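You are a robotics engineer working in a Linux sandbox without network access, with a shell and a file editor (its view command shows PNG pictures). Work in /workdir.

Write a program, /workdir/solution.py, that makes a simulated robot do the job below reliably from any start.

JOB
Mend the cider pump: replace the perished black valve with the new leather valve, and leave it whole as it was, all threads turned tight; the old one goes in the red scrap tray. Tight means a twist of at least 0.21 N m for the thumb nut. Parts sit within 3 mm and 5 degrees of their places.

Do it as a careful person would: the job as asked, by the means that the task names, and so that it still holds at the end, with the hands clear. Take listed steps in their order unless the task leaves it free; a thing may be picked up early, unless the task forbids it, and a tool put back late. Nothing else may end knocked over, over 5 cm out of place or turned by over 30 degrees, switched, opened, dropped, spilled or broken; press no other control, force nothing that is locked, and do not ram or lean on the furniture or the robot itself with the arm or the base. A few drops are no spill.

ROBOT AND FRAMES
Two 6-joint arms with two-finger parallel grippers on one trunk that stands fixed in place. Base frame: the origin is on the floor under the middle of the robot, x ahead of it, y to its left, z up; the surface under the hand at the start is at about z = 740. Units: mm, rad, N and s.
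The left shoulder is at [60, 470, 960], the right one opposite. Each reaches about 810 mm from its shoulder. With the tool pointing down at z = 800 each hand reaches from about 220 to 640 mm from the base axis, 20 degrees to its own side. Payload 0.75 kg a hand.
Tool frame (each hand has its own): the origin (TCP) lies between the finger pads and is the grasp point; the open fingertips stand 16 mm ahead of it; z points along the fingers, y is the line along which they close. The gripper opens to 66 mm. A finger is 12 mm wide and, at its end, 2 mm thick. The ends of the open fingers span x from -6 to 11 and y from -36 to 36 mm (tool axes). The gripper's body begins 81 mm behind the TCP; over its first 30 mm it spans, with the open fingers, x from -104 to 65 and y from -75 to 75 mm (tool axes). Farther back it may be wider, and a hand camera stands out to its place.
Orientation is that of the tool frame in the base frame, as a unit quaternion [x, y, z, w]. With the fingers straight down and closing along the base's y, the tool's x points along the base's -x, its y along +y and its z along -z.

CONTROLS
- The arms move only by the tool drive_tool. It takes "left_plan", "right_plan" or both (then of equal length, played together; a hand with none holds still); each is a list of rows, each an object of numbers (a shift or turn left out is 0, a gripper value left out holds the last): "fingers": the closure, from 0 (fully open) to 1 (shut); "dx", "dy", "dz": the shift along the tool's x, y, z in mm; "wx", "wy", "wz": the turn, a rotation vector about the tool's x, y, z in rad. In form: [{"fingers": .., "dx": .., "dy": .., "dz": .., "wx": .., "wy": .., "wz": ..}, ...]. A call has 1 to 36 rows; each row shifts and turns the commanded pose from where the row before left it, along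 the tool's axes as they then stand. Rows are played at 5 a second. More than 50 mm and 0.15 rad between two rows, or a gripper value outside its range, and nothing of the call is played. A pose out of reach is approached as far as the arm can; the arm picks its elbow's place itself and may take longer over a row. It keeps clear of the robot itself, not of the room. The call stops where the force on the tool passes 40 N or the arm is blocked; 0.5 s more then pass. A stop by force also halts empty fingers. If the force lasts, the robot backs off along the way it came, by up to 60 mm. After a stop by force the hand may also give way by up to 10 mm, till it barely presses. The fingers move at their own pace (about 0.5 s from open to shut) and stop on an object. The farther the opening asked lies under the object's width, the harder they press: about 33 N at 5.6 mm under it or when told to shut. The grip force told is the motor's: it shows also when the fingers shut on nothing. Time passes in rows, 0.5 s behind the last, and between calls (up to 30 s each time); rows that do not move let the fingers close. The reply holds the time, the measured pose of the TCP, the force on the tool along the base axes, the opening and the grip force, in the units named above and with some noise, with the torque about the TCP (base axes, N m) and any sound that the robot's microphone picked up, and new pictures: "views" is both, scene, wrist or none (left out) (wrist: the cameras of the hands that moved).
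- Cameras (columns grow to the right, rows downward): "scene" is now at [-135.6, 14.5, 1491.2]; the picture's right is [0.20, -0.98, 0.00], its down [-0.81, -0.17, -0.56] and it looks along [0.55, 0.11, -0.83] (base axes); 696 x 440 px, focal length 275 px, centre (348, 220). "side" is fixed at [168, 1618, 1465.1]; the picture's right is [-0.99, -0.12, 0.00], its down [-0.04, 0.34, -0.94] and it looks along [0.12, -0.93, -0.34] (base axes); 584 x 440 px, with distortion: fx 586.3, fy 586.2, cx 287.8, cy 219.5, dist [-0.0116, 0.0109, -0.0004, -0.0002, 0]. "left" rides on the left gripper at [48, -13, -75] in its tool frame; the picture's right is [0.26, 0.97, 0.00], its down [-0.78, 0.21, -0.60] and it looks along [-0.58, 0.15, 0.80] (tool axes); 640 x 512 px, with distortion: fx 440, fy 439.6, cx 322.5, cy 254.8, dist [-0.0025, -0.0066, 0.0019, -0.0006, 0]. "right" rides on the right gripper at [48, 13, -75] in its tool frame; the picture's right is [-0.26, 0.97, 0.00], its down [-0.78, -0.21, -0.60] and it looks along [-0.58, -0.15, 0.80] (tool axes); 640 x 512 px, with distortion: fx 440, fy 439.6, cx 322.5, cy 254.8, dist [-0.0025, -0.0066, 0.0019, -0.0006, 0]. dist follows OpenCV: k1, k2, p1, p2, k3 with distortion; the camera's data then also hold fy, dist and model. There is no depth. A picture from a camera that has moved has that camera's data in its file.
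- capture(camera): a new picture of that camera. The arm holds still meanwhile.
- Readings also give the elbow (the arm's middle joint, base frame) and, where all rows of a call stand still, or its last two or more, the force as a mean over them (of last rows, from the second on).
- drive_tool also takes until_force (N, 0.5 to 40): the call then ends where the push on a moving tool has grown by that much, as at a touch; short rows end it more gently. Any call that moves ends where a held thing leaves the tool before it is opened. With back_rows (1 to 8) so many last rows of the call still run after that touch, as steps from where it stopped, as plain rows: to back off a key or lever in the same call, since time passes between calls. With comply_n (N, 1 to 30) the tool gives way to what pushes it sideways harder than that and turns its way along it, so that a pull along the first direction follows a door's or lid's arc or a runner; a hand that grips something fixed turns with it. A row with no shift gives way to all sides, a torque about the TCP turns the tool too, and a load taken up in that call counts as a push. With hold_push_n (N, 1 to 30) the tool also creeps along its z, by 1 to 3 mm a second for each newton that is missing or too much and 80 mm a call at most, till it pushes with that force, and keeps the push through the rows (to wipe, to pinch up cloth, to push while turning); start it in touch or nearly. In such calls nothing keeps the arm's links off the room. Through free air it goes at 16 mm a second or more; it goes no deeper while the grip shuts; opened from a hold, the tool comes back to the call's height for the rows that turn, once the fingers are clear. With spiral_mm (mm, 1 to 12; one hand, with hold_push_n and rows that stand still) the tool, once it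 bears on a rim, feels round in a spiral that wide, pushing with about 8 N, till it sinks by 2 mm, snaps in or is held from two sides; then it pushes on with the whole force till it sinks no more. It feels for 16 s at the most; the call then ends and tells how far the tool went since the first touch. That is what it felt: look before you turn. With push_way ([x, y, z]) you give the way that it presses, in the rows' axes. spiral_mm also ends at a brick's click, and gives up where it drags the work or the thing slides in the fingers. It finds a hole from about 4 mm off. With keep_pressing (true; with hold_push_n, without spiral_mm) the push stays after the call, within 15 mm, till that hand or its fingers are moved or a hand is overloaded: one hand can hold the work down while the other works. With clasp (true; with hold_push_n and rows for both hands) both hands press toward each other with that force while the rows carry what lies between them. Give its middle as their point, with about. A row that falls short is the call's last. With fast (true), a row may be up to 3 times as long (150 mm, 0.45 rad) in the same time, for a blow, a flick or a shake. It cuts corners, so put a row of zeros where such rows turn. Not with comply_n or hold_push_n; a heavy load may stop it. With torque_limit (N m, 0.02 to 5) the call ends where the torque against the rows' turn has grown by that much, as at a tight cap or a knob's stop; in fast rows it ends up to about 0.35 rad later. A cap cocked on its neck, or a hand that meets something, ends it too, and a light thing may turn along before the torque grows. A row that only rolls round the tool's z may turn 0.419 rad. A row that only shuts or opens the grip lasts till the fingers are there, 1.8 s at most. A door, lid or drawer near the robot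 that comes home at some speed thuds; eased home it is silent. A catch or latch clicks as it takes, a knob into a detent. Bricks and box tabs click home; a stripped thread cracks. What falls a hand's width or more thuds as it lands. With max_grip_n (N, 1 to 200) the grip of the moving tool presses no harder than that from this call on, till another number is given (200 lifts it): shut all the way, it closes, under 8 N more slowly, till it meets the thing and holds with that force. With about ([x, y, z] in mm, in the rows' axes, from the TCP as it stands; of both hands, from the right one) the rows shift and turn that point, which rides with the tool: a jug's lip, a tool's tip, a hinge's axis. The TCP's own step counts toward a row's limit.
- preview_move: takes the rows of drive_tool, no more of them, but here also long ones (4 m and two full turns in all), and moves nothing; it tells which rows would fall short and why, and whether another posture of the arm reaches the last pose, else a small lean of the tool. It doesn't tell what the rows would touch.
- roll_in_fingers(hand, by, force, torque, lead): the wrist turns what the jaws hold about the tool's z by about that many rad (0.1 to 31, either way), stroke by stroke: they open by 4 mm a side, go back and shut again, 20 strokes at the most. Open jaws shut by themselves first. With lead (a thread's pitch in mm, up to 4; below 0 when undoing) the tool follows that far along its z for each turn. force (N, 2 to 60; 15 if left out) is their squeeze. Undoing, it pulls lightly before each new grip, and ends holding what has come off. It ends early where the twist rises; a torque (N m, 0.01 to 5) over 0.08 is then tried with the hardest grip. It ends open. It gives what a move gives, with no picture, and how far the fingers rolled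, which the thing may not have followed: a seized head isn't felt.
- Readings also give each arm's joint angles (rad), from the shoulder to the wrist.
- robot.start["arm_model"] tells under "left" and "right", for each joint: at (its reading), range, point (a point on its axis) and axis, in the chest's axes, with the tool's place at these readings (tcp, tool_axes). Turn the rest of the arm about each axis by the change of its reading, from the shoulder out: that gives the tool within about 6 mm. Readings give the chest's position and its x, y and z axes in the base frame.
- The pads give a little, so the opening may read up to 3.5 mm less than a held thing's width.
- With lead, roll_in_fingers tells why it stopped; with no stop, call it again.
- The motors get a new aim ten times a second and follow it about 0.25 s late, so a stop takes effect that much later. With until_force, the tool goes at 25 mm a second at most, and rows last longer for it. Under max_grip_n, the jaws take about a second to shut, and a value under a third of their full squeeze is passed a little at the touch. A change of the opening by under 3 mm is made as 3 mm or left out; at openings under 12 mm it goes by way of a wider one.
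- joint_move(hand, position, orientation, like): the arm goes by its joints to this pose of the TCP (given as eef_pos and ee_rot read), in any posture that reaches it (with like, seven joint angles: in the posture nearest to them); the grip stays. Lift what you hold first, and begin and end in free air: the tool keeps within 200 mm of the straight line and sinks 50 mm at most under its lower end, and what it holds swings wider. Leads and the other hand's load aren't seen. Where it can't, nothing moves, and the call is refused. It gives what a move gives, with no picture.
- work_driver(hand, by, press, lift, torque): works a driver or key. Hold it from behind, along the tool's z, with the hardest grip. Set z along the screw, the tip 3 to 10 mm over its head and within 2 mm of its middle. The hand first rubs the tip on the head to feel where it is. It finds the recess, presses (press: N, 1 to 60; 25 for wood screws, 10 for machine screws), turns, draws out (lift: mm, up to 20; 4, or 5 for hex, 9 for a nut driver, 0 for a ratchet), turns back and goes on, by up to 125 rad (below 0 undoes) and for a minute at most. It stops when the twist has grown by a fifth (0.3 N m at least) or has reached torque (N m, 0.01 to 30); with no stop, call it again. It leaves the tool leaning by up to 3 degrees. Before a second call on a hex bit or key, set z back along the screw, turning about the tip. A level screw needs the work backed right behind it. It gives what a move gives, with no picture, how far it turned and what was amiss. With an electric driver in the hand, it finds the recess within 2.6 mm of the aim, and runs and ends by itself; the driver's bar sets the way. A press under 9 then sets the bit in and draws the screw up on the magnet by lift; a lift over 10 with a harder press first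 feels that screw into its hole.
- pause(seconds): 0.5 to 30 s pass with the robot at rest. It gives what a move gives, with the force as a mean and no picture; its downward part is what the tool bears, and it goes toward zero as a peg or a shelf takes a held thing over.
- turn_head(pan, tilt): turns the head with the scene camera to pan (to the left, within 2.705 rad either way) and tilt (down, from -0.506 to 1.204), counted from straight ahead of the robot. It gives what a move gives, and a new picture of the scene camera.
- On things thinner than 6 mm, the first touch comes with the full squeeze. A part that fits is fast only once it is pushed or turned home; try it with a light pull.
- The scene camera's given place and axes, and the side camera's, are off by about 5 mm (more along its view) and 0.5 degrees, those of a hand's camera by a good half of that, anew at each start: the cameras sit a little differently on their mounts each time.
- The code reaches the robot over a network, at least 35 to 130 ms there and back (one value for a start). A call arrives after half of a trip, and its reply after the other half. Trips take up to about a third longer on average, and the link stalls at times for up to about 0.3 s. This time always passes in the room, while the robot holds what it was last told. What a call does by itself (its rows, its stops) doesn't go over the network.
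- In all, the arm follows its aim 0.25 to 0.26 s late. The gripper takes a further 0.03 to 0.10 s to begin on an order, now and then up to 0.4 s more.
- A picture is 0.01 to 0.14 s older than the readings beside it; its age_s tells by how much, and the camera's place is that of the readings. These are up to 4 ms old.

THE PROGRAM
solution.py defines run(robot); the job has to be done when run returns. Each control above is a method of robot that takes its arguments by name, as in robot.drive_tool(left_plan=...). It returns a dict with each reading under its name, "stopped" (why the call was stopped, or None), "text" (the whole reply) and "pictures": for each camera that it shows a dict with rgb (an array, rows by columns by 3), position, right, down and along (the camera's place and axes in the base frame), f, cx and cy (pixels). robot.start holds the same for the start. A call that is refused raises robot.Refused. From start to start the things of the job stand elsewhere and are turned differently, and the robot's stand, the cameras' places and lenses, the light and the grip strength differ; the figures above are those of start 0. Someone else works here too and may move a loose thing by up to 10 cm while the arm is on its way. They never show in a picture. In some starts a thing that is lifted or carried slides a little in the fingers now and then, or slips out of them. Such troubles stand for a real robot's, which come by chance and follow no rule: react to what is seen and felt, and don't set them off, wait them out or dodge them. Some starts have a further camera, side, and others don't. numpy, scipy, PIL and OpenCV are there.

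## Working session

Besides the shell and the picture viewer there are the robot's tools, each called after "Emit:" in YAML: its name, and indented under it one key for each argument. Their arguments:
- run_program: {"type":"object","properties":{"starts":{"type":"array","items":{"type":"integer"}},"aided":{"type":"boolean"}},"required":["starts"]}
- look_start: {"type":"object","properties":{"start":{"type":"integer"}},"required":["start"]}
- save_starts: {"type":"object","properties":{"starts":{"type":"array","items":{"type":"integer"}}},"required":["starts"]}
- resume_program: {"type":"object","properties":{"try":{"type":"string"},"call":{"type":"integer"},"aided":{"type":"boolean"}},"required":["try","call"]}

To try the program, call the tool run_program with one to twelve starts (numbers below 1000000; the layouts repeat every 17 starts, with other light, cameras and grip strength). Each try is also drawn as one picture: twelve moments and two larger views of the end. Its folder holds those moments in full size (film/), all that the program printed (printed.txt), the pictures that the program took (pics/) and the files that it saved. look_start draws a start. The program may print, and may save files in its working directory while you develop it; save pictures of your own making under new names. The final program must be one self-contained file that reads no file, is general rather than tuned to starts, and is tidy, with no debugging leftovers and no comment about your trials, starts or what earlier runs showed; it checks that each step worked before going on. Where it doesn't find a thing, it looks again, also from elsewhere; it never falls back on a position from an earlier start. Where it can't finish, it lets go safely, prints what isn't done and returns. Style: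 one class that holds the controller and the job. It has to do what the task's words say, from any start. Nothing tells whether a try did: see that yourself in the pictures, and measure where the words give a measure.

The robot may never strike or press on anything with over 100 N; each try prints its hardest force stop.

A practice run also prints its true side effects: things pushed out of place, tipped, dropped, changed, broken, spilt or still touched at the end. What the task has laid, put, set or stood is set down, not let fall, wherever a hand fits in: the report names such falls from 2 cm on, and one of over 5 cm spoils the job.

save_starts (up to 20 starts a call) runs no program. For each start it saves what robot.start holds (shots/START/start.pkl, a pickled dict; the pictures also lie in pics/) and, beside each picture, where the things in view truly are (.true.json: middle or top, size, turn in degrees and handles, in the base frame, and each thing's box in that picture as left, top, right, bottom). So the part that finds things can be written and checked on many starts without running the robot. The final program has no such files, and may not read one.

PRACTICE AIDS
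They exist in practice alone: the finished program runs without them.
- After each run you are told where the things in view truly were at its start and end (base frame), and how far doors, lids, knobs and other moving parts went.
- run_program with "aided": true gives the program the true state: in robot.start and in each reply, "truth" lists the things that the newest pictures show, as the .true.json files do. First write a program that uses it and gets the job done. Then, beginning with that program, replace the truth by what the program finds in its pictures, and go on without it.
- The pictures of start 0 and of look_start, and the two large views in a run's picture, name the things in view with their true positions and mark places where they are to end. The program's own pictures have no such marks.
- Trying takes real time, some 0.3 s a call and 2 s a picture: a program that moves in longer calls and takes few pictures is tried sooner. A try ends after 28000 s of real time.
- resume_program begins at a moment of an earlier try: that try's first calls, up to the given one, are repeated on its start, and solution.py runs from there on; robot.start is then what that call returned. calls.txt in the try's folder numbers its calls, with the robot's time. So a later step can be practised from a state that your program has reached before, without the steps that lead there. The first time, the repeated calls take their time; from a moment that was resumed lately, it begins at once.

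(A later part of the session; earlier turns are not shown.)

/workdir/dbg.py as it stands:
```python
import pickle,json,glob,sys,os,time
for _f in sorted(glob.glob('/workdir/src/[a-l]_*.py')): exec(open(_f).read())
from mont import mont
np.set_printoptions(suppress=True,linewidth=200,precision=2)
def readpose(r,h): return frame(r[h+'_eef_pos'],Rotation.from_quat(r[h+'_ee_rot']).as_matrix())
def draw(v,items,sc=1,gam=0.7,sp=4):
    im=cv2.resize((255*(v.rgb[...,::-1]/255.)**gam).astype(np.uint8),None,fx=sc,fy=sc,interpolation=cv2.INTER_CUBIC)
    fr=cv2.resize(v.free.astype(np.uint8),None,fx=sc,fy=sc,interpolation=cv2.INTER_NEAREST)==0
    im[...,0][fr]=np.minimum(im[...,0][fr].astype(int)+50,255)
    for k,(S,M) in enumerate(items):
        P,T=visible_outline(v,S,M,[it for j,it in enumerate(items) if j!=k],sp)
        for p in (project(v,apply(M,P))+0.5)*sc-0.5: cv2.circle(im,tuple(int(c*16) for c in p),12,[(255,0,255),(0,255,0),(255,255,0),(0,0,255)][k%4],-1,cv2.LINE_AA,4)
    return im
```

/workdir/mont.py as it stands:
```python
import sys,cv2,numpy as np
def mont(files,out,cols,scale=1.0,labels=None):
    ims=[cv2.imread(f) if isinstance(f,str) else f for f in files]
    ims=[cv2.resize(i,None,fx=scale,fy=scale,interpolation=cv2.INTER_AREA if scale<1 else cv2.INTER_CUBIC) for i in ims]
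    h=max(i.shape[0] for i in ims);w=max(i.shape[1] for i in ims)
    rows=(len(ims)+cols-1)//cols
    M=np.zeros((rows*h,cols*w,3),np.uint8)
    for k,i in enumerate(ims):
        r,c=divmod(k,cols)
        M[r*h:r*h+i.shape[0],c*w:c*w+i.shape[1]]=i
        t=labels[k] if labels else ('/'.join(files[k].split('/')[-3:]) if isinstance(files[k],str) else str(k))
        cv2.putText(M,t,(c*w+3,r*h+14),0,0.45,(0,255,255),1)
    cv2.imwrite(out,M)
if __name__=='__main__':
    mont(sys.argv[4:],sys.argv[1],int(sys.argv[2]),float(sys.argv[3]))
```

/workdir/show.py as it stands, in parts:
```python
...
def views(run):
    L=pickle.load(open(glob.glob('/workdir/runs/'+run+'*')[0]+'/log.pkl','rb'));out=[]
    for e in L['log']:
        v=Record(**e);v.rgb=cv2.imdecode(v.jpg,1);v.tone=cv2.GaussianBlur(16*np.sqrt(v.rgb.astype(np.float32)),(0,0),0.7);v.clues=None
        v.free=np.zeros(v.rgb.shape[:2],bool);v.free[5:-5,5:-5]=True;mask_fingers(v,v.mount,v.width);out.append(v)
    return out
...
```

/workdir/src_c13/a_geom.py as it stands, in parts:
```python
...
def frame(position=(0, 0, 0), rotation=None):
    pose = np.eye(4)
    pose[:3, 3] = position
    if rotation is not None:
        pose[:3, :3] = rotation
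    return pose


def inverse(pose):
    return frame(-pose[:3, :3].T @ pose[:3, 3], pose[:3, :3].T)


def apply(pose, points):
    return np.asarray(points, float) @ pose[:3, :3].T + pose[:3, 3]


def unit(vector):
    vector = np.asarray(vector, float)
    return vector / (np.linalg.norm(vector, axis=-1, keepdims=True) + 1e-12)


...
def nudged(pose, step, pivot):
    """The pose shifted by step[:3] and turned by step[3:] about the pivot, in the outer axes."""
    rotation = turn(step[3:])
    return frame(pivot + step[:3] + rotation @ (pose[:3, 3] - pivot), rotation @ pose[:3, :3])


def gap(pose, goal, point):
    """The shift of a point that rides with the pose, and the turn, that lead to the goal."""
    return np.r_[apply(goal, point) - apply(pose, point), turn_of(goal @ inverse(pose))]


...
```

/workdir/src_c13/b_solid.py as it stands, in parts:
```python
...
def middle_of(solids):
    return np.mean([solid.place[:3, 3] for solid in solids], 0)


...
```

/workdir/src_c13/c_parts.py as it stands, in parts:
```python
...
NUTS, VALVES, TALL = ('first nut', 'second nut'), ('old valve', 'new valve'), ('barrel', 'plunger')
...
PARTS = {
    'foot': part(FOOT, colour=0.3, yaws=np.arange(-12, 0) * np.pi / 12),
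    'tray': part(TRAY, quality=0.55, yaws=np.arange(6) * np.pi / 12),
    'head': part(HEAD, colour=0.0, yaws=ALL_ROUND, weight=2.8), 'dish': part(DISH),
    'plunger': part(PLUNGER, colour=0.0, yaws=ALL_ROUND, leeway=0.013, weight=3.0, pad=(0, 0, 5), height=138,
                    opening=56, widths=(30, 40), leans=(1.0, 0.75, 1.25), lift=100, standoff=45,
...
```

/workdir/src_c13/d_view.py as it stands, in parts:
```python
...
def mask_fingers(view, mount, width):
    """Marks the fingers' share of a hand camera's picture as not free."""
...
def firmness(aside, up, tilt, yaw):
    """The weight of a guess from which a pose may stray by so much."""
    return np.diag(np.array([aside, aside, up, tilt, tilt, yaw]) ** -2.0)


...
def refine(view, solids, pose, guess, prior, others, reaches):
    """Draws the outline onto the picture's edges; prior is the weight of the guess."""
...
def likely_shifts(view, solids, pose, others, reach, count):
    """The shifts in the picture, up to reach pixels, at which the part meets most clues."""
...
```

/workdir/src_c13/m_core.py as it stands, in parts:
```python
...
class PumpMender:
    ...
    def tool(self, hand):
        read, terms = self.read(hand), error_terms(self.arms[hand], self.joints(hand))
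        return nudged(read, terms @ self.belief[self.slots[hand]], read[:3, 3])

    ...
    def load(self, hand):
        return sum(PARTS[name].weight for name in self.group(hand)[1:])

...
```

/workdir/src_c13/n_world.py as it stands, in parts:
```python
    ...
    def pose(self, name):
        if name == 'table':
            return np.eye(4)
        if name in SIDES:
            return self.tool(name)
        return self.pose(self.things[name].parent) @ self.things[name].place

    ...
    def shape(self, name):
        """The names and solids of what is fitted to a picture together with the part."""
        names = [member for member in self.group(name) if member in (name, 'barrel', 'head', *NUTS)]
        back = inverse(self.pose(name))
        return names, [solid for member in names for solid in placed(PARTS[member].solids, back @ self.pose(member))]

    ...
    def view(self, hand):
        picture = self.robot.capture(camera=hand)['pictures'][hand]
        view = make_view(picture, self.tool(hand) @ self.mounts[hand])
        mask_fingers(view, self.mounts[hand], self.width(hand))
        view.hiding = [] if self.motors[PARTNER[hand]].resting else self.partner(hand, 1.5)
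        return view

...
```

```bash
cd /workdir && cat src/p_job.py | tail -n +231; cat src/z_run.py; cat dev.py
```

```text
        return self.is_home(PARTNER[hand], name)

    # ------------------------------------------------------------ the nuts

    def wind(self, name, angle):
        place = self.things[name].place
        place[2, 3] = np.clip(place[2, 3] + angle * THREAD_PITCH / (2 * np.pi), SEATS[name][2, 3], ROD_TOP)

    def turns_to(self, name, height):
        """The angle by which a nut has to be turned to stand at that height on its rod."""
        return (height - self.things[name].place[2, 3]) / THREAD_PITCH * 2 * np.pi

    def recentre(self, hand, name, hold):
        self.jaws(hand, PARTS[name].opening)
        self.sight(hand, name)
        self.move(hand, self.pose(name) @ hold, pace=30)
        self.centre(hand, name, hold)

    def twist(self, name, strokes, angle, **options):
        """Turns the gripped nut anticlockwise by the angle."""
        hand, before = strokes.hand, inverse(self.tool(strokes.hand))
        if strokes.arcs:
            stopped = self.swivel(hand, (before @ self.pose(name))[:3, 3], angle, **options)
        else:
            stopped = self.roll(hand, angle, **options)
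        if self.width(hand) < PARTS[name].widths[0]:
            self.withdraw(hand, name)
            raise LookupError(name)
        self.wind(name, turn_of(self.tool(hand) @ before)[2])
        return stopped

    def spin(self, name, strokes, way, most):
        """Takes a nut on its rod and yields each time that it is gripped anew for a stroke in that way."""
        hand, angle = strokes.hand, way * strokes.span
        first = turned(strokes.hold, -angle / 2, strokes.arcs)
        self.approach(hand, name, first)
        self.clamp(hand, name)
        for count in range(1, int(most / strokes.span) + 2):
            yield angle
            if strokes.arcs or count % 7 == 0 or self.now['stopped'] or self.width(hand) > PARTS[name].widths[1]:
                self.recentre(hand, name, first)
                self.clamp(hand, name)
            else:
                apart = 1 - (PARTS[name].opening - 2) / FULL_WIDTH
                self.roll(hand, -angle, [{'fingers': apart}], [{}, {'fingers': 1.0}])
        self.withdraw(hand, name)

    def comes_away(self, hand):
        """Pulls lightly at the nut in the jaws; tells whether it follows."""
        start, height = self.tool(hand), 0.0
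        for _ in range(4):
            self.edge(hand, backed(start, up=height + 3), (2, 1, 0.05, 0.05), (0, 0, 0), pull=6.0)
            height, before = self.tool(hand)[2, 3] - start[2, 3], height
            if height > 7:
                return True
            if height - before < 1.2:
                break
        self.relax(hand)
        return False

    def unscrew(self, name):
        """Turns a nut off its rod and stands it on the table; an upright hand may turn it on past the rod's end."""
        if self.things[name].parent != 'foot':
            return True
        strokes = self.strokes_for(name)
        hand = strokes.hand
        for angle in self.spin(name, strokes, 1, self.turns_to(name, ROD_TOP) + 14):
            self.twist(name, strokes, angle)
            if self.turns_to(name, ROD_TOP) < (6 if strokes.arcs else 0.1):
                held = inverse(self.tool(hand)) @ self.pose(name)
                if self.comes_away(hand):
                    self.note(name, 'foot', self.tool(hand) @ held)
                    self.lift(hand, name)
                    self.set_aside(name)
                    return True
        self.wind(name, -12)
        return False

    def start_thread(self, name):
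        """Sets a nut on the tip of its rod and turns it till the thread has caught."""
        if self.things[name].parent == 'foot':
            return True
        tip = frame((SEATS[name][0, 3], 0, ROD_TOP))
        plans = filter(None, (self.turning(name, [hand], arcs=True) for hand in SIDES))
        direct = [arcs for arcs in plans
                  if self.grip_for(name, [self.pose('foot') @ tip], [arcs.hand], leans=[arcs.lean])]
        arcs = max(direct, key=lambda plan: plan.score) if direct else self.strokes_for(name, rolls=False)
        hand, first = arcs.hand, turned(arcs.hold, arcs.span / 2, True)
        self.fetch(name, [self.pose('foot') @ tip], [hand], leans=[arcs.lean])
        way = heading(first[:3, 1]) - heading(inverse(self.things[name].place)[:3, 1])
        place = self.bring(name, 'foot', tip, [way])
        for _ in range(6):
            goal = self.goal(name, 'foot', place)
            self.move(hand, backed(goal, up=6), pace=8)
            self.settle(hand, backed(goal, up=4), (0.7, 1.8, 0.03, PARTS[name].leeway), self.point(name))
            self.slide(name, goal, -5)
            self.swivel(hand, self.point(name), -arcs.span, press=3.0)
            if not self.comes_away(hand):
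                self.things[name] = Record(parent='foot', place=backed(tip, up=THREAD_TOP - ROD_TOP))
                self.wind(name, -arcs.span)
                self.withdraw(hand, name)
                return True
            self.move(hand, backed(goal, up=PARTS[name].lift), pace=20)
            self.inspect(name)
        raise LookupError(None)

    def run_down(self, name):
        """Turns a nut down to just over the head, so that the head stays level when the other nut is tightened."""
        self.start_thread(name)
        strokes, height = self.strokes_for(name), SEATS[name][2, 3] + 0.7
        for angle in self.spin(name, strokes, -1, 10 - self.turns_to(name, height)):
            stopped = self.twist(name, strokes, angle, torque_limit=0.15)
            if self.turns_to(name, height) > (-7 if stopped else -0.5):
                self.withdraw(strokes.hand, name)
                return True
        return False

    def tighten(self, name):
        """Turns a nut down to the head, and then on in small steps till the wrist feels it tight."""
        self.start_thread(name)
        strokes, seat = self.strokes_for(name), SEATS[name][2, 3]
        for angle in self.spin(name, strokes, -1, 25 - self.turns_to(name, seat)):
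            if self.twist(name, strokes, angle, torque_limit=0.15) and self.turns_to(name, seat) > -10:
                self.recentre(strokes.hand, name, turned(strokes.hold, strokes.span / 2, strokes.arcs))
                tight = self.wring(name, strokes) >= TIGHT
                self.jaws(strokes.hand, PARTS[name].opening)
                if tight:
                    self.withdraw(strokes.hand, name)
                    return True
        return False

    def wring(self, name, strokes):
        """Turns the nut on by small steps; gives the greatest twist that it took."""
        hand, most = strokes.hand, 0.0
        self.clamp(hand, name)
        for _ in range(int(strokes.span / 0.1)):
            self.twist(name, strokes, -0.1)
            most = max(most, -self.read(hand)[:3, 2] @ self.now[hand + '_wrist_torque'])
            if most > FIRM + 0.2 * strokes.lean:
                break
        self.relax(hand)
        return most

    # ------------------------------------------------------------ the job

    def survey(self):
        """Finds the pump, the new valve and the tray."""
        self.calibrate_cameras()
        for name, y in (('foot', 0), ('new valve', 330), ('tray', -330)):
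            self.note(name, 'table', standing(np.mean(BENCH[0]), y, 0))
        for name, place in SEATS.items():
            self.things.setdefault(name, Record(parent='foot', place=place.copy()))
        for name in ('foot', 'tray', 'new valve'):
            self.seek(name)
        self.note('dish', 'table', standing(*self.pose('new valve')[:2, 3], TABLE))
        for hand in SIDES:
            if self.gaze(hand, self.pose('foot')[:3, 3] + UP * 90, 300):
                self.sight(hand, 'foot')
        return True

    def steps(self):
        return ([('find the parts', lambda _: self.survey(), 'search')]
                + [(f'take off the {nut}', self.unscrew, nut) for nut in NUTS]
                + [('lift out the plunger with the head', self.park, 'plunger'),
                   ('lift off the barrel', self.park, 'barrel'),
                   ('take out the valve guard', self.park, 'guard'),
                   ('lay the old valve in the scrap tray', self.scrap, 'old valve'),
                   ('seat the new valve', self.install, 'new valve'),
                   ('put back the valve guard', self.install, 'guard'),
                   ('put back the barrel', self.install, 'barrel'),
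                   ('put back the plunger with the head', self.install, 'plunger')]
                + [(f'start the {nut} on its rod', self.start_thread, nut) for nut in NUTS[::-1]]
                + [('run the first nut down', self.run_down, NUTS[0])]
                + [(f'tighten the {nut}', self.tighten, nut) for nut in NUTS[::-1]]
                + [('check that the second nut is still tight', self.tighten, NUTS[1]),
                   ('check that the old valve lies in the tray', self.scrap, 'old valve')])

    def let_go(self):
        """Sets down whatever is still held, and takes the hands clear."""
        for action in (self.free_hands, *(partial(self.make_way, hand) for hand in SIDES)):
            try:
                action()
            except (LookupError, RuntimeError, self.robot.Refused) as trouble:
                print(f'A hand could not be cleared: {trouble}')

    def mend(self):
        steps = self.steps()
        try:
            while steps:
                self.persist(*steps[0][1:])
                print('Done:', steps.pop(0)[0])
        except (LookupError, RuntimeError, self.robot.Refused) as trouble:
            print(f'Stopped, as {trouble}. Not done:', '; '.join(step[0] for step in steps))
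        self.let_go()


def run(robot):
    PumpMender(robot).mend()

import pickle,time,traceback
np.set_printoptions(suppress=True,linewidth=200,precision=1)
MAXREC=30
TRUE={'plunger':'pump plunger','foot':'cider pump foot','barrel':'copper barrel','head':'pump head','guard':'valve guard','old valve':'perished black valve','new valve':'new leather valve','tray':'red scrap tray'}
class Counted:
    def __init__(s,r,n=0): s.r=r;s.n=n;s.start=r.start;s.Refused=r.Refused;s.truth=None
    def __getattr__(s,k):
        def call(**a):
            out=getattr(s.r,k)(**a);s.n+=1
            if k=='capture': s.truth=out.get('truth')
            for l in out['text'].split('\n'):
                if 'sound' in l.lower() or 'hear' in l.lower(): print('  #%d SOUND'%s.n,l[:150])
            if out.get('stopped'): print('  #%d STOP'%s.n,out['stopped'][:130])
            return out
        return call
class Dev(PumpMender):
    STATE=('motors','belief','doubt','mounts','things','arms','handled')
    def __init__(s,robot):
        s.log=[];s.calls=[];s.marks={};s.first=0
        s.nrec=0;s.handled=set()
        if RESUME and robot.start['time']>5:
            L=pickle.load(open('/workdir/runs/%s/log.pkl'%RESUME[0],'rb'));n,st=L['marks'][RESUME[1]]
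            s.robot=Counted(robot,n);s.now=st.pop('now');s.__dict__.update(pickle.loads(st['p']));s.first=RESUME[1];s.slots=st['slots'];s.marks={k:v for k,v in L['marks'].items() if k<RESUME[1]}
            assert abs(robot.start['time']-s.now['time'])<3,'not the resumed moment'
            if s.things.pop('knob',0):
                for n in ('plunger','head'): s.things[n]=Record(parent='foot',place=SEATS[n].copy())
            for m in s.motors.values():
                if not hasattr(m,'pivot'): m.pivot=np.array([280.,0,1090]);m.lag=LAG_MEAN;m.doubt=np.diag(LAG_SPREAD**2)
        else: super().__init__(Counted(robot))
    def p(s,*a): print('  #%d t%.0f'%(s.robot.n,s.now['time']),*a)
    def drive(s,h,rows,**o):
        r=super().drive(h,rows,**o);m=s.motors[h]
        if r=='the arm did not follow': s.p('NOFOLLOW',s.now['text'][:900])
        s.calls.append(dict(n=s.robot.n,h=h,aim=m.aim.copy(),q=s.joints(h),lag=m.lag.copy(),pivot=m.pivot,F=np.array(s.now[h+'_contact_force']),M=np.array(s.now[h+'_wrist_torque']),w=s.width(h),stop=r,tool=s.tool(h),rows=len(rows),fing='fingers' in rows[0] or 'dx' not in rows[0],held=s.group(h)[1:2]))
        return r
    def view(s,h):
        v=super().view(h);v.i=len(s.log)
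        s.log.append(dict(h=h,tag='#%d'%s.robot.n,jpg=cv2.imencode('.jpg',v.rgb,[1,95])[1],pose=v.pose,focal=v.focal,centre=v.centre,mount=s.mounts[h],width=s.width(h),tool=s.tool(h),truth=s.robot.truth,world={n:s.pose(n) for n in s.things},hiding=v.hiding,parents={n:t.parent for n,t in s.things.items()},fits=[]))
        return v
    def match(s,view,name,guesses,spread,reach):
        global fit
        old=fit;got=[]
        def spy(*a): got.append(old(*a));return got[-1]
        fit=spy
        try: r=super().match(view,name,guesses,spread,reach)
        finally: fit=old
        if got:
            b=r or max(got,key=lambda f:f.quality+f.colour/2)
            s.log[view.i]['fits'].append((name,s.shape(name)[1],b.pose,view.pose,r is not None,b.quality,b.colour,b.count))
            s.p('v%d %s %s q%.2f c%.2f n%d'%(view.i,name,'ok' if r else 'BAD',b.quality,b.colour,b.count),'d',b.pose[:3,3]-guesses[0][:3,3] if len(guesses)==1 else b.pose[:3,3],'tilt %.1f'%np.degrees(np.arccos(min(1,b.pose[2,2]))),s.err(name,b.pose) if name!='foot' else '')
        return r
    def discover(s,v,n,area=BENCH):
        r=super().discover(v,n,area);s.p('discover',n,int(np.ptp(area[0])),r,'tilt %.2f'%tilt_of(s.pose(n)));return r
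    def release(s,n,p,pl): s.p('release',n,'tilt %.2f'%tilt_of(pl));super().release(n,p,pl)
    def err(s,name,pose):
        T=[o for o in s.robot.truth or [] if 'centre' in o and o['name']==TRUE.get(name,'thumb nut')]
        if not T: return ''
        o=min(T,key=lambda o:np.linalg.norm(pose[:2,3]-o['centre'][:2]));c=apply(pose,(0,-17.5*(name=='head'),o['size'][2]/2-(name=='head')))
        F=[o for o in s.robot.truth if 'centre' in o and o['name']==TRUE['foot']]
        off=np.r_[s.pose('foot')[:2,3]-F[0]['centre'][:2],0] if F else 0
        return 'err %s true %s yaw %.0f tilt %.0f'%(c-o['centre']-off,o['centre'],o['yaw'],o['tilt'])
    def slide(s,name,goal,end,stride=5.):
        h,point=s.holder(name),s.point(name);n=s.robot.n;r=super().slide(name,goal,end,stride);s.p('slide to %.0f x%d: %.1f aside'%(end,s.robot.n-n,r),np.degrees(gap(s.tool(h),goal,point)[3:]),gap(s.tool(h),goal,point)[:2],'F',s.now[h+'_contact_force']);return r
    def settle(s,h,goal,within,point=(0,0,0),tries=8):
        n=s.robot.n;super().settle(h,goal,within,point,tries);g=gap(s.tool(h),goal,point);s.p('settle x%d'%(s.robot.n-n),g[:3],np.degrees(g[3:]))
    def clamp(s,h,n):
        try: super().clamp(h,n)
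        finally: s.p('clamp',h,n,s.width(h),s.now[h+'_gripper_force'])
    def comes_away(s,h):
        z=s.tool(h)[2,3];r=super().comes_away(h);s.p('pull',r,'%.1f'%(s.tool(h)[2,3]-z),s.width(h));return r
    def wring(s,n,k): c=s.robot.n;r=super().wring(n,k);s.p('wring %.2f x%d'%(r,s.robot.n-c),s.width(k.hand));return r
    def recover(s,n):
        s.p('RECOVER',n,[l.strip()[-30:] for l in traceback.format_exception(s.why)[-3:-1] for l in l.split('\n')[:1]] if s.why else '');s.nrec+=1
        if s.nrec>MAXREC: raise RuntimeError('dev limit')
        super().recover(n)
    why=None
    def rise(s,h,n): r=super().rise(h,n);s.p('rise %.1f'%r);return r
    def pass_gate(s,n,p,g): s.p('gate',n,g);super().pass_gate(n,p,g)
    def turning(s,n,hands,arcs):
        b=super().turning(n,hands,arcs)
        if b: s.p('turning',arcs,b.hand,'span %.1f lean %.2f'%(b.span,b.lean))
        return b
    def take(s,n,g): s.p('take',n,g.hand,'lean %.2f merit %.2f to'%(np.arccos(min(1,-g.hold[2,2])),g.merit),g.target[:3,3] if hasattr(g,'target') else 'FALLEN %.2f way %.2f'%(tilt_of(s.pose(n)),heading(s.pose(n)[:3,2])));super().take(n,g)
    def follow(s,h,g):
        t=s.now['time'];super().follow(h,g);s.p('went',h,g[:3,3],'off',s.tool(h)[:3,3]-g[:3,3],'%.0fs'%(s.now['time']-t))
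    def steps(s): return super().steps()[s.first:LAST]
    def persist(s,step,*a):
        k=s.first;s.first+=1;s.p('=== STEP',k,a[0])
        s.marks[k]=(s.robot.n,dict(p=pickle.dumps({n:getattr(s,n) for n in s.STATE}),slots=s.slots,now={n:v for n,v in s.now.items() if n!='pictures'}))
        def spy(*a):
            try: return step(*a)
            except LookupError as e: s.why=e;raise
        super().persist(spy,*a)
def run(robot):
    import sys,os,io,contextlib
    d=Dev(robot);buf=io.StringIO()
    try:
        with contextlib.redirect_stdout(buf):
            try: d.mend()
            except Exception: print(traceback.format_exc())
    finally:
        t=buf.getvalue();open('dev.txt','w').write(t);pickle.dump(dict(log=d.log,marks=d.marks,calls=d.calls,arms=d.arms),open('log.pkl','wb'))
        print('t%.0f'%d.now['time'],' | '.join([l.strip()[:110] for l in t.split('\n') if any(k in l for k in ('RECOVER','NOFOLLOW','Stopped','SOUND','Error','could not'))][:8]),'| steps done:',t.count('Done:'))
```

```bash
cd /workdir && cat runs/044_start204/dev.txt; cat show.py t31.py ev.py; ls runs/044_start204 runs/044_start204/pics
```

```text
  #0 t0 === STEP 0 search
  #1 t3 went right [ 300. -380. 1060.] off [-0.9  0.   3.4] 3s
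  #2 t6 went left [ 225.6   34.5 1093.7] off [-1.2  0.6  8.1] 3s
  #3 t6 v0 foot ok q0.87 c0.68 n584 d [396.6  60.4 738.8] tilt 1.5 
  #3 t6 discover foot 420 True tilt 0.00
  #4 t16 went left [ 274.3   79.4 1023.6] off [0.2 0.2 1.2] 10s
  #5 t16 v1 foot ok q0.84 c0.66 n897 d [-2.  -1.5 -2. ] tilt 1.4 
  #6 t20 went left [ 300.  380. 1060.] off [ 1.2  0.9 -0.6] 4s
  #7 t22 went right [ 221.7 -314.  1100.9] off [0.1 0.8 0.9] 2s
  #8 t22 v2 tray ok q0.94 c0.80 n131 d [ 469.3 -169.5  735.6] tilt 4.2 
  #8 t22 discover tray 420 True tilt 0.00
  #9 t29 went right [ 370.4 -172.7  914.7] off [0.2 0.2 2. ] 8s
  #10 t29 v3 tray ok q0.88 c0.81 n306 d [-0.5 -1.8 -1. ] tilt 2.5 
  #11 t33 went right [ 300. -380. 1060.] off [-1.2 -0.3 -1.1] 3s
  #12 t35 went left [ 223.1  313.1 1093.7] off [ 0.2  0.9 -2.5] 2s
  #13 t35 v4 new valve ok q0.98 c0.49 n69 d [451.9 385.3 741.2] tilt 0.6 
  #13 t35 discover new valve 420 True tilt 0.00
  #14 t40 went left [356.4 367.2 909.9] off [-0.4 -0.3  0.1] 5s
  #15 t40 v5 new valve ok q0.95 c0.49 n121 d [1.5 0.9 2. ] tilt 0.2 
  #16 t44 went left [ 284.6   66.4 1006.7] off [-0.5 -0.5  0.9] 4s
  #17 t44 v6 foot ok q0.85 c0.69 n939 d [-0.1 -0.3  0. ] tilt 0.1 
  #18 t48 went left [ 300.  380. 1060.] off [1.3 1.2 1.1] 4s
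  #19 t52 went right [ 309.   -23.8 1013.6] off [-1.7  0.3 -0.8] 4s
  #20 t52 v7 foot BAD q0.44 c0.56 n828 d [6.7 5.7 2.5] tilt 3.4 
  #20 t52 v7 foot BAD q0.44 c0.56 n828 d [6.7 5.7 2.5] tilt 3.4 
  #20 t52 RECOVER foot ['tion.py", line 1972, in survey', 'ution.py", line 1228, in sight']
  #22 t58 went right [ 300. -380. 1060.] off [ 1.6 -1.1  0. ] 3s
  #23 t61 went left [ 269.2   68.7 1023.6] off [-1.8  0.8  0.3] 3s
  #24 t61 v8 foot ok q0.84 c0.71 n906 d [ 0.3 -0.   0.4] tilt 0.1 
  #24 t61 RECOVER left ['tion.py", line 1962, in survey', 'ine 1168, in calibrate_cameras']
  #25 t63 RECOVER left ['tion.py", line 1962, in survey', 'ine 1168, in calibrate_cameras']
  #26 t65 RECOVER left ['tion.py", line 1962, in survey', 'ine 1168, in calibrate_cameras']
  #27 t66 RECOVER left ['tion.py", line 1962, in survey', 'ine 1168, in calibrate_cameras']
  #28 t68 RECOVER left ['tion.py", line 1962, in survey', 'ine 1168, in calibrate_cameras']
  #29 t69 RECOVER left ['tion.py", line 1962, in survey', 'ine 1168, in calibrate_cameras']
  #30 t70 RECOVER left ['tion.py", line 1962, in survey', 'ine 1168, in calibrate_cameras']
  #31 t71 RECOVER left ['tion.py", line 1962, in survey', 'ine 1168, in calibrate_cameras']
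  #32 t72 RECOVER left ['tion.py", line 1962, in survey', 'ine 1168, in calibrate_cameras']
  #33 t73 RECOVER left ['tion.py", line 1962, in survey', 'ine 1168, in calibrate_cameras']
Stopped, as it went wrong too often with the search. Not done: find the parts; take off the first nut; take off the second nut; lift out the plunger with the head; lift off the barrel; take out the valve guard; lay the old valve in the scrap tray; seat the new valve; put back the valve guard; put back the barrel; put back the plunger with the head; start the second nut on its rod; start the first nut on its rod; run the first nut down; tighten the second nut; tighten the first nut; check that the second nut is still tight; check that the old valve lies in the tray
  #36 t78 went left [ 300.  380. 1060.] off [-0.3 -1.6 -0.1] 3s
# show.py RUN cols scale [idx...] : logged views with the fitted outlines
from dbg import *
sys.modules["__main__"].Record=Record
def views(run):
    L=pickle.load(open(glob.glob('/workdir/runs/'+run+'*')[0]+'/log.pkl','rb'));out=[]
    for e in L['log']:
        v=Record(**e);v.rgb=cv2.imdecode(v.jpg,1);v.tone=cv2.GaussianBlur(16*np.sqrt(v.rgb.astype(np.float32)),(0,0),0.7);v.clues=None
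        v.free=np.zeros(v.rgb.shape[:2],bool);v.free[5:-5,5:-5]=True;mask_fingers(v,v.mount,v.width);out.append(v)
    return out
def marked(v,sc=1):
    if not v.fits: return draw(v,[],sc)
    v.pose=v.fits[-1][3]
    return draw(v,[(PARTS[n].solids if isinstance(al,bool) else al,v.pose@inverse(vp)@p) for n,al,p,vp,*_ in v.fits],sc,sp=7)
if __name__=='__main__':
    V=views(sys.argv[1]);idx=[int(a) for a in sys.argv[4:]] or range(len(V))
    mont([marked(V[i]) for i in idx],'v/m1.png',int(sys.argv[2]),float(sys.argv[3]),[f'{i} {V[i].h} {V[i].tag}' for i in idx])
from show import *
V=views(sys.argv[1])
idx=list(map(int,sys.argv[4:]))
mont([draw(V[i],[],1,0.7)[::-1,::-1].copy() for i in idx],'v/m1.png',int(sys.argv[2]),float(sys.argv[3]),[str(i) for i in idx])
import sys,re,glob
for r in sys.argv[1:]:
  for d in sorted(glob.glob('runs/'+r+'*')):
    print('==',d);out=[];last=None
    for l in open(d+'/dev.txt'):
        l=l.strip();m=re.match(r'#(\d+) (t\d+ )?(.*)',l)
        if not m: continue
        n,t=m[1],m[3];k=None
        if 'STEP' in t: k='\n'+t[9:]+' #'+n
        elif t.startswith('DROP'): k='DROP'+('w' if 'way' in t else '')
        elif t.startswith('discover') and 'True' in t and not re.search('tray|foot',t): w=t.split();k='d%s:%s'%(w[-4],w[-1][:3])
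        elif 'FALLEN' in t: k='GRIP#'+n
        elif t.startswith('release'): k='rel'+t[-4:]
        elif t.startswith('RECOVER') and 'notice_slips' not in t: k='R(%s #%s)'%(re.findall(r'in (\w+)',t)[-1] if ' in ' in t else '',n)
        elif t.startswith('STOP'): k='STOP(%s #%s)'%('slip' if 'left the tool' in t else t[30:60],n)
        elif t.startswith('Stopped'): k='FAIL(%s #%s)'%(t[14:],n)
        elif t.startswith('TRUE'): k='T(%s)'%re.sub(r'\s+|array|head|\'',' ',t[5:])
        if k: out.append(k)
    print(' '.join(out)[:2500])
runs/044_start204:
calls.txt
dev.txt
film
film.png
log.pkl
pics
printed.txt
solution.py

runs/044_start204/pics:
000_left.json
000_left.png
000_right.json
000_right.png
000_scene.json
000_scene.png
000_side.json
000_side.png
004_left.json
004_left.png
007_left.json
007_left.png
011_right.json
011_right.png
014_right.json
014_right.png
018_left.json
018_left.png
021_left.json
021_left.png
023_left.json
023_left.png
027_right.json
027_right.png
033_left.json
033_left.png
```

```bash
cd /workdir && cat dbg.py && python3 show.py 044_start204 2 1.0 6 7 2 3
```

```text
import pickle,json,glob,sys,os,time
for _f in sorted(glob.glob('/workdir/src/[a-l]_*.py')): exec(open(_f).read())
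from mont import mont
np.set_printoptions(suppress=True,linewidth=200,precision=2)
def readpose(r,h): return frame(r[h+'_eef_pos'],Rotation.from_quat(r[h+'_ee_rot']).as_matrix())
def draw(v,items,sc=1,gam=0.7,sp=4):
    im=cv2.resize((255*(v.rgb[...,::-1]/255.)**gam).astype(np.uint8),None,fx=sc,fy=sc,interpolation=cv2.INTER_CUBIC)
    fr=cv2.resize(v.free.astype(np.uint8),None,fx=sc,fy=sc,interpolation=cv2.INTER_NEAREST)==0
    im[...,0][fr]=np.minimum(im[...,0][fr].astype(int)+50,255)
    for k,(S,M) in enumerate(items):
        P,T=visible_outline(v,S,M,[it for j,it in enumerate(items) if j!=k],sp)
        for p in (project(v,apply(M,P))+0.5)*sc-0.5: cv2.circle(im,tuple(int(c*16) for c in p),12,[(255,0,255),(0,255,0),(255,255,0),(0,0,255)][k%4],-1,cv2.LINE_AA,4)
    return im
```

View /workdir/v/m1.png

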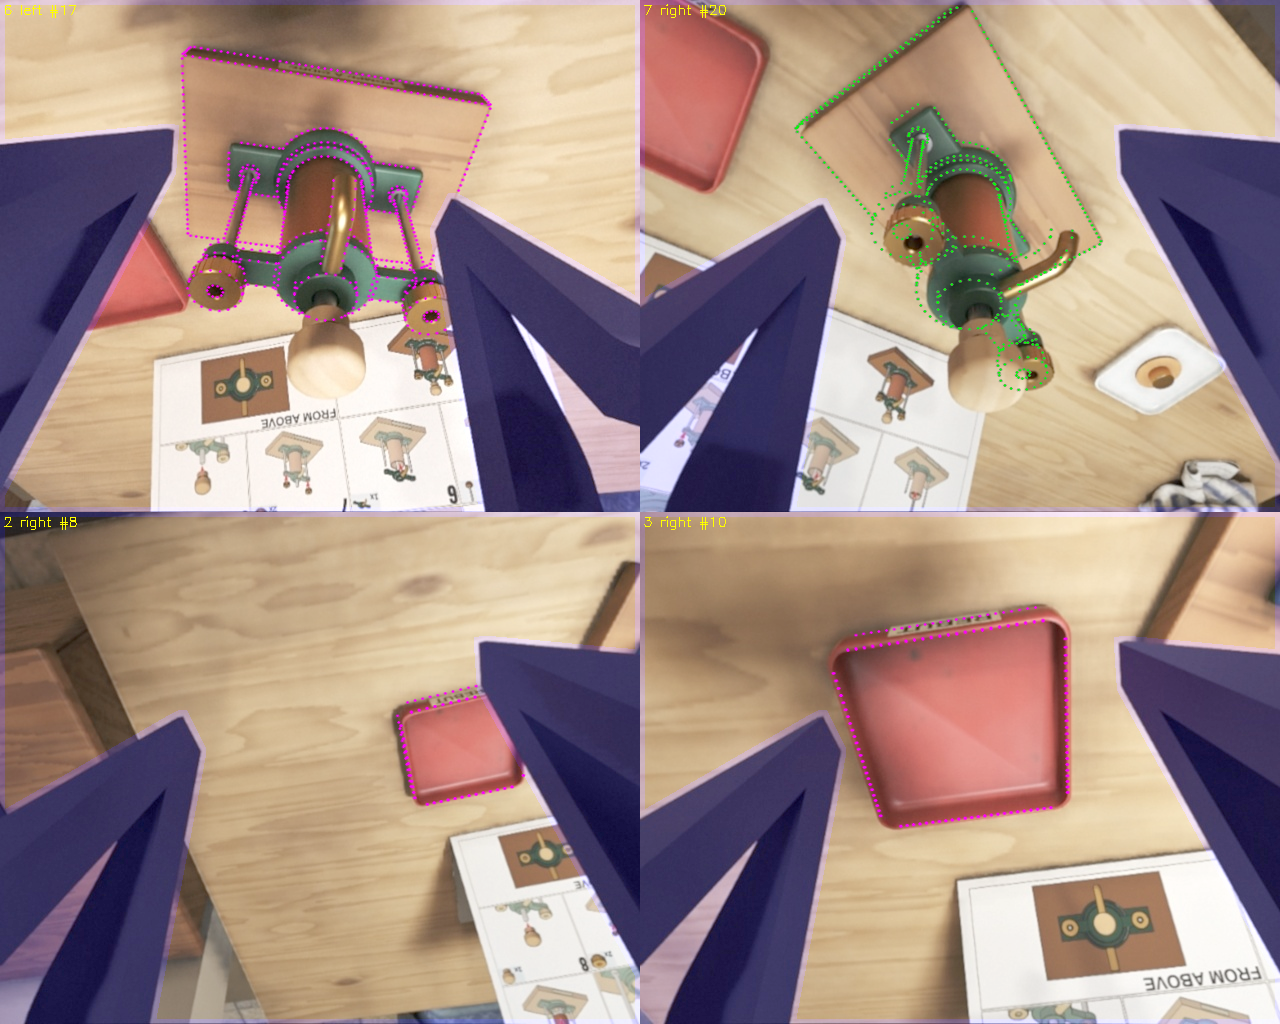

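```bash
cd /workdir && cat > t60.py <<'E'
from show import *
import sys
V=views('044_start204');v=V[7]
n,solids,p,vp,*_=v.fits[0]
v.pose=vp
guess=v.world['foot'];prior=firmness(25,25,.1,.1)
others=[(PARTS[k].solids,v.world[k]) for k in v.world if k not in('foot','barrel','head',*NUTS,'dish')]
for reaches in ((10,8,6,4),(20,14,10,8,6,4),(16,16,10,10,6,4),(10,10,10,8,8,6,4)):
    r=refine(v,solids,guess,guess,prior,others,reaches);r=refine(v,solids,r.pose,guess,prior,others,(5,4,3,2.5))
    print(reaches,r.quality,gap(guess,r.pose,(0,0,0))*[1,1,1,57,57,57])
    r=refine(v,solids,p,guess,prior,others,reaches);r=refine(v,solids,r.pose,guess,prior,others,(5,4,3,2.5))
    print('  from bad',r.quality,gap(guess,r.pose,(0,0,0))*[1,1,1,57,57,57])
print(likely_shifts(v,solids,guess,others,21,3),likely_shifts(v,solids,guess,others,75,3))
E
OMP_NUM_THREADS=1 python3 t60.py; grep -h "foot BAD" runs/044*/dev.txt | head -40; grep -h "foot ok" runs/044*/dev.txt | awk '{print substr($6,2,3)}' | sort | uniq -c
```

```text
(10, 8, 6, 4) 0.46748706698417664 [ 6.58  5.33  3.    0.55 -3.39  5.15]
  from bad 0.576393187046051 [ 8.17 10.07  0.8   0.03 -4.18  4.94]
(20, 14, 10, 8, 6, 4) 0.7380220293998718 [ 7.45  9.12 -0.16 -1.17 -2.95  5.34]
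  from bad 0.7388124465942383 [ 7.45  9.11 -0.14 -1.17 -2.96  5.33]
(16, 16, 10, 10, 6, 4) 0.7289060354232788 [ 7.45  9.16 -0.14 -1.12 -2.98  5.36]
  from bad 0.7386565804481506 [ 7.44  9.12 -0.14 -1.17 -2.95  5.34]
(10, 10, 10, 8, 8, 6, 4) 0.6549212336540222 [ 7.75  9.65 -0.5  -0.79 -3.14  5.6 ]
  from bad 0.7389308214187622 [ 7.44  9.13 -0.15 -1.17 -2.95  5.35]
[array([ 9., 18.])] [array([ 9., 18.]), array([-24., -48.]), array([-33.,  36.])]
  #246 t413 v26 foot BAD q0.93 c0.53 n28 d [-0.7  4.8  1.2] tilt 1.2 
  #246 t413 v26 foot BAD q0.93 c0.53 n28 d [-0.7  4.8  1.2] tilt 1.2 
  #248 t415 v27 foot BAD q0.97 c0.52 n30 d [-1.1  4.9  1.1] tilt 1.3 
  #248 t415 v27 foot BAD q0.97 c0.52 n30 d [-1.1  4.9  1.1] tilt 1.3 
  #278 t437 v27 foot BAD q0.00 c0.73 n0 d [0. 0. 0.] tilt 0.0 
  #278 t437 v27 foot BAD q0.43 c0.13 n55 d [  2.6 -15.8  14. ] tilt 1.5 
  #280 t439 v28 foot BAD q0.00 c0.81 n0 d [0. 0. 0.] tilt 0.0 
  #280 t439 v28 foot BAD q0.44 c0.09 n83 d [-24.  -15.8  19.8] tilt 7.5 
  #255 t455 v26 foot BAD q0.70 c0.34 n70 d [-0.1 -7.  -0. ] tilt 1.7 
  #255 t455 v26 foot BAD q0.70 c0.34 n70 d [-0.1 -7.  -0. ] tilt 1.7 
  #257 t457 v27 foot BAD q0.78 c0.39 n88 d [ 2.2 -6.5 -0.6] tilt 1.8 
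  #257 t457 v27 foot BAD q0.78 c0.39 n88 d [ 2.2 -6.5 -0.6] tilt 1.8 
  #240 t415 v26 foot BAD q0.85 c0.61 n41 d [-5.  0.  1.] tilt 1.6 
  #240 t415 v26 foot BAD q0.85 c0.61 n41 d [-5.  0.  1.] tilt 1.6 
  #242 t417 v27 foot BAD q0.73 c0.39 n53 d [-5.   8.1 -0.8] tilt 2.3 
  #242 t417 v27 foot BAD q0.87 c0.24 n51 d [-11.1 -11.3   3.1] tilt 4.2 
  #20 t52 v7 foot BAD q0.44 c0.56 n828 d [6.7 5.7 2.5] tilt 3.4 
  #20 t52 v7 foot BAD q0.44 c0.56 n828 d [6.7 5.7 2.5] tilt 3.4 
  #673 t943 v81 foot BAD q0.76 c0.00 n34 d [-4.5 -1.1 -0.5] tilt 3.1 
  #673 t943 v81 foot BAD q0.76 c0.00 n34 d [-4.5 -1.1 -0.5] tilt 3.1 
  #675 t945 v82 foot BAD q0.91 c0.24 n40 d [-1.6 -2.   0.3] tilt 1.4 
  #675 t945 v82 foot BAD q0.91 c0.24 n40 d [-1.6 -2.   0.3] tilt 1.4 
  #258 t446 v26 foot BAD q0.88 c0.77 n21 d [ 0.1 -2.5 -0.1] tilt 0.6 
  #258 t446 v26 foot BAD q0.88 c0.77 n21 d [ 0.1 -2.5 -0.1] tilt 0.6 
  #260 t448 v27 foot BAD q0.88 c0.51 n33 d [-1.1 -2.   0.3] tilt 1.6 
  #260 t448 v27 foot BAD q0.88 c0.51 n33 d [-1.1 -2.   0.3] tilt 1.6 
  #6 t19 v1 foot BAD q0.45 c0.53 n777 d [ 3.5 26.   7.7] tilt 4.5 
  #243 t409 v26 foot BAD q0.73 c0.59 n79 d [2.3 3.9 0.6] tilt 1.1 
  #243 t409 v26 foot BAD q0.73 c0.59 n79 d [2.3 3.9 0.6] tilt 1.1 
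  #20 t54 v7 foot BAD q0.42 c0.46 n782 d [ 14.8 -23.2  -7.1] tilt 5.5 
  #264 t444 v26 foot BAD q0.00 c0.10 n0 d [0. 0. 0.] tilt 0.0 
  #264 t444 v26 foot BAD q0.29 c0.00 n81 d [ -4.7 -12.3  19.5] tilt 3.3 
  #266 t446 v27 foot BAD q0.98 c0.44 n16 d [ 0.  -0.6  0.5] tilt 0.2 
  #266 t446 v27 foot BAD q0.47 c0.08 n95 d [ -3.1 -15.   10.1] tilt 4.6 
  #261 t460 v27 foot BAD q0.45 c0.12 n21 d [-5.7 -6.8  8.4] tilt 1.4 
  #261 t460 v27 foot BAD q0.30 c0.03 n98 d [ 2.1 -2.3 17.3] tilt 2.4 
  #263 t463 v28 foot BAD q0.00 c0.24 n0 d [0. 0. 0.] tilt 0.0 
  #263 t463 v28 foot BAD q0.35 c0.04 n124 d [ 1.6  5.2 16.3] tilt 3.1 
  #282 t459 v27 foot BAD q0.00 c0.32 n0 d [0. 0. 0.] tilt 0.0 
  #282 t459 v27 foot BAD q0.56 c0.04 n48 d [ -1.8 -14.4  14.3] tilt 1.2 
      1 0.5
     20 0.6
    233 0.7
    560 0.8
     54 0.9
```

```bash
cd /workdir && cat > t61.py <<'E'
from show import *
import sys
def fit2(view, solids, guess, prior, others=(), reach=0, tries=3, mode=0):
    starts = [guess]
    middle = apply(guess, middle_of(solids))
    depth = apply(inverse(view.pose), middle)[2]
    for shift in likely_shifts(view, solids, guess, others, reach, tries) if reach else []:
        starts.append(frame(view.pose[:3, :2] @ (shift * depth / view.focal)) @ guess)
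    R=(10,8,6,4)
    if mode==1 and reach>50: R=(24,18,14,10,8,6,4)
    if mode==3 and reach>50: R=(30,24,18,14,10,10,8,6,4)
    rough = [refine(view, solids, start, guess, prior, others, R) for start in starts]
    most = max(1, max(result.count for result in rough))
    strays = [gap(guess, result.pose, middle_of(solids)) for result in rough]
    best = rough[np.argmax([result.quality * np.sqrt(result.count / most) * np.exp(-stray @ prior @ stray / 50)
                            for result, stray in zip(rough, strays)])]
    if mode>=2:
        for _ in range(4):
            if best.quality>0.7: break
            again=refine(view, solids, best.pose, guess, prior, others, (14,10,8,6,4))
            gain=again.quality-best.quality
            if gain>0: best=again
            if gain<0.02: break
    return refine(view, solids, best.pose, guess, prior, others, (5, 4, 3, 2.5))
rng=np.random.default_rng(int(sys.argv[1]))
res={m:[] for m in range(4)}
for s in range(200+int(sys.argv[1]),212,2):
    V=views('044_start%d'%s)
    for v in V[1:12]:
        if not v.fits or v.fits[0][0]!='foot' or v.h!='right': continue
        n,solids,p,vp,*_=v.fits[0]
        v.pose=vp;prior=firmness(25,25,.1,.1)
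        others=[(PARTS[k].solids,v.world[k]) for k in v.world if k not in('foot','barrel','head',*NUTS,'dish')]
        t=refine(v,solids,p,p,prior,others,(20,14,10,8,6,4,3));true=t.pose
        for k in range(5):
            tcp=v.tool[:3,3]
            guess=nudged(true,np.r_[rng.normal(0,6,3),unit(rng.normal(size=3))*np.radians(rng.uniform(4,8))],tcp)
            for m in range(4):
                t0=time.time()
                for reach in (21,75):
                    r=fit2(v,solids,guess,prior,others,reach,mode=m)
                    if r.quality>=.5: break
                e=gap(true,r.pose,(0,0,100));res[m].append((r.quality>=.5,np.linalg.norm(e[:3])<1.5 and np.linalg.norm(e[3:])<.01,time.time()-t0))
        break
for m in res: a=np.array(res[m],float);print(m,len(a),'seen',a[:,0].sum(),'right',a[:,1].sum(),'seen wrong',(a[:,0]*(1-a[:,1])).sum(),'t',a[:,2].mean())
E
(OMP_NUM_THREADS=1 python3 t61.py 0 > o0.txt 2>&1 &) ; OMP_NUM_THREADS=1 python3 t61.py 1; sleep 20; cat o0.txt
```

```text
0 30 seen 26.0 right 17.0 seen wrong 9.0 t 0.28936014970143636
1 30 seen 30.0 right 20.0 seen wrong 10.0 t 0.30747803052266437
2 30 seen 29.0 right 24.0 seen wrong 5.0 t 0.29580872853597007
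3 30 seen 30.0 right 25.0 seen wrong 5.0 t 0.31232314904530845bash: 12221 Killed                     OMP_NUM_THREADS=1 python3 t61.py 1
```

```bash
cd /workdir && free -m | head -2 && cat > t62.py <<'E'
from show import *
out=[]
for s in range(200,212):
    L=pickle.load(open('runs/044_start%d/log.pkl'%s,'rb'))['log']
    out+=[e for e in L[1:12] if e['fits'] and e['fits'][0][0]=='foot' and e['h']=='right'][:1]+[e for e in L[1:2] if e['fits'] and e['fits'][0][0]=='foot']
pickle.dump(out,open('first.pkl','wb'));print(len(out))
E
python3 t62.py && cat > t61.py <<'E'
from show import *
import sys
def mk(e):
    v=Record(**e);v.rgb=cv2.imdecode(v.jpg,1);v.tone=cv2.GaussianBlur(16*np.sqrt(v.rgb.astype(np.float32)),(0,0),0.7);v.clues=None
    v.free=np.zeros(v.rgb.shape[:2],bool);v.free[5:-5,5:-5]=True;mask_fingers(v,v.mount,v.width);return v
def fit2(view, solids, guess, prior, others=(), reach=0, tries=3, mode=0):
    starts = [guess]
    middle = apply(guess, middle_of(solids))
    depth = apply(inverse(view.pose), middle)[2]
    for shift in likely_shifts(view, solids, guess, others, reach, tries) if reach else []:
        starts.append(frame(view.pose[:3, :2] @ (shift * depth / view.focal)) @ guess)
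    R=(10,8,6,4)
    if mode in(1,3) and reach>50: R=(24,18,14,10,8,6,4)
    rough = [refine(view, solids, start, guess, prior, others, R) for start in starts]
    most = max(1, max(result.count for result in rough))
    strays = [gap(guess, result.pose, middle_of(solids)) for result in rough]
    best = rough[np.argmax([result.quality * np.sqrt(result.count / most) * np.exp(-stray @ prior @ stray / 50)
                            for result, stray in zip(rough, strays)])]
    best=refine(view, solids, best.pose, guess, prior, others, (5, 4, 3, 2.5))
    if mode>=2:
        for _ in range(3):
            if best.quality>0.75: break
            again=refine(view, solids, best.pose, guess, prior, others, (20,14,10,8,6,4,3,2.5))
            if again.quality<best.quality+.02: break
            best=again
    return best
rng=np.random.default_rng(0)
res={m:[] for m in range(4)}
for e in pickle.load(open('first.pkl','rb')):
        v=mk(e)
        n,solids,p,vp,*_=v.fits[-1]
        v.pose=vp;prior=firmness(25,25,.1,.1)
        others=[(PARTS[k].solids,v.world[k]) for k in v.world if k not in('foot','barrel','head',*NUTS,'dish')]
        t=refine(v,solids,p,p,prior,others,(20,14,10,8,6,4,3));t=refine(v,solids,t.pose,t.pose,prior,others,(20,14,10,8,6,4,3,2.5));true=t.pose
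        line=[]
        for k in range(6):
            tcp=v.tool[:3,3]
            guess=nudged(true,np.r_[rng.normal(0,6,3),unit(rng.normal(size=3))*np.radians(rng.uniform(4,8))],tcp)
            for m in range(4):
                t0=time.time()
                for reach in (21,75):
                    r=fit2(v,solids,guess,prior,others,reach,mode=m)
                    if r.quality>=.5: break
                g=gap(true,r.pose,(0,0,100));ok=np.linalg.norm(g[:3])<1.5 and np.linalg.norm(g[3:])<.01;res[m].append((r.quality>=.5,ok,time.time()-t0))
                if m==3 and not ok: line.append('q%.2f %.1f %.1f'%(r.quality,np.linalg.norm(g[:3]),57*np.linalg.norm(g[3:])))
        print(v.h,'true q%.2f'%t.quality,line)
for m in res: a=np.array(res[m],float);print(m,len(a),'seen',a[:,0].sum(),'right',a[:,1].sum(),'seen wrong',(a[:,0]*(1-a[:,1])).sum(),'t',a[:,2].mean())
E
OMP_NUM_THREADS=1 python3 t61.py
```

```text
               total        used        free      shared  buff/cache   available
Mem:            3984         357        3639          13         210        3626
24
right true q0.75 []
right true q0.75 []
right true q0.81 []
left true q0.87 []
right true q0.82 []
left true q0.84 []
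right true q0.86 []
left true q0.86 []
right true q0.73 []
left true q0.83 []
right true q0.91 []
left true q0.83 []
right true q0.79 []
left true q0.88 []
right true q0.84 []
right true q0.84 []
right true q0.87 []
left true q0.86 []
right true q0.85 []
left true q0.90 []
right true q0.80 []
left true q0.88 []
right true q0.83 []
left true q0.84 []
0 144 seen 135.0 right 96.0 seen wrong 39.0 t 0.28283842735820347
1 144 seen 144.0 right 119.0 seen wrong 25.0 t 0.306423415740331
2 144 seen 143.0 right 142.0 seen wrong 1.0 t 0.27705403831270004
3 144 seen 144.0 right 144.0 seen wrong 0.0 t 0.285626126660241
```

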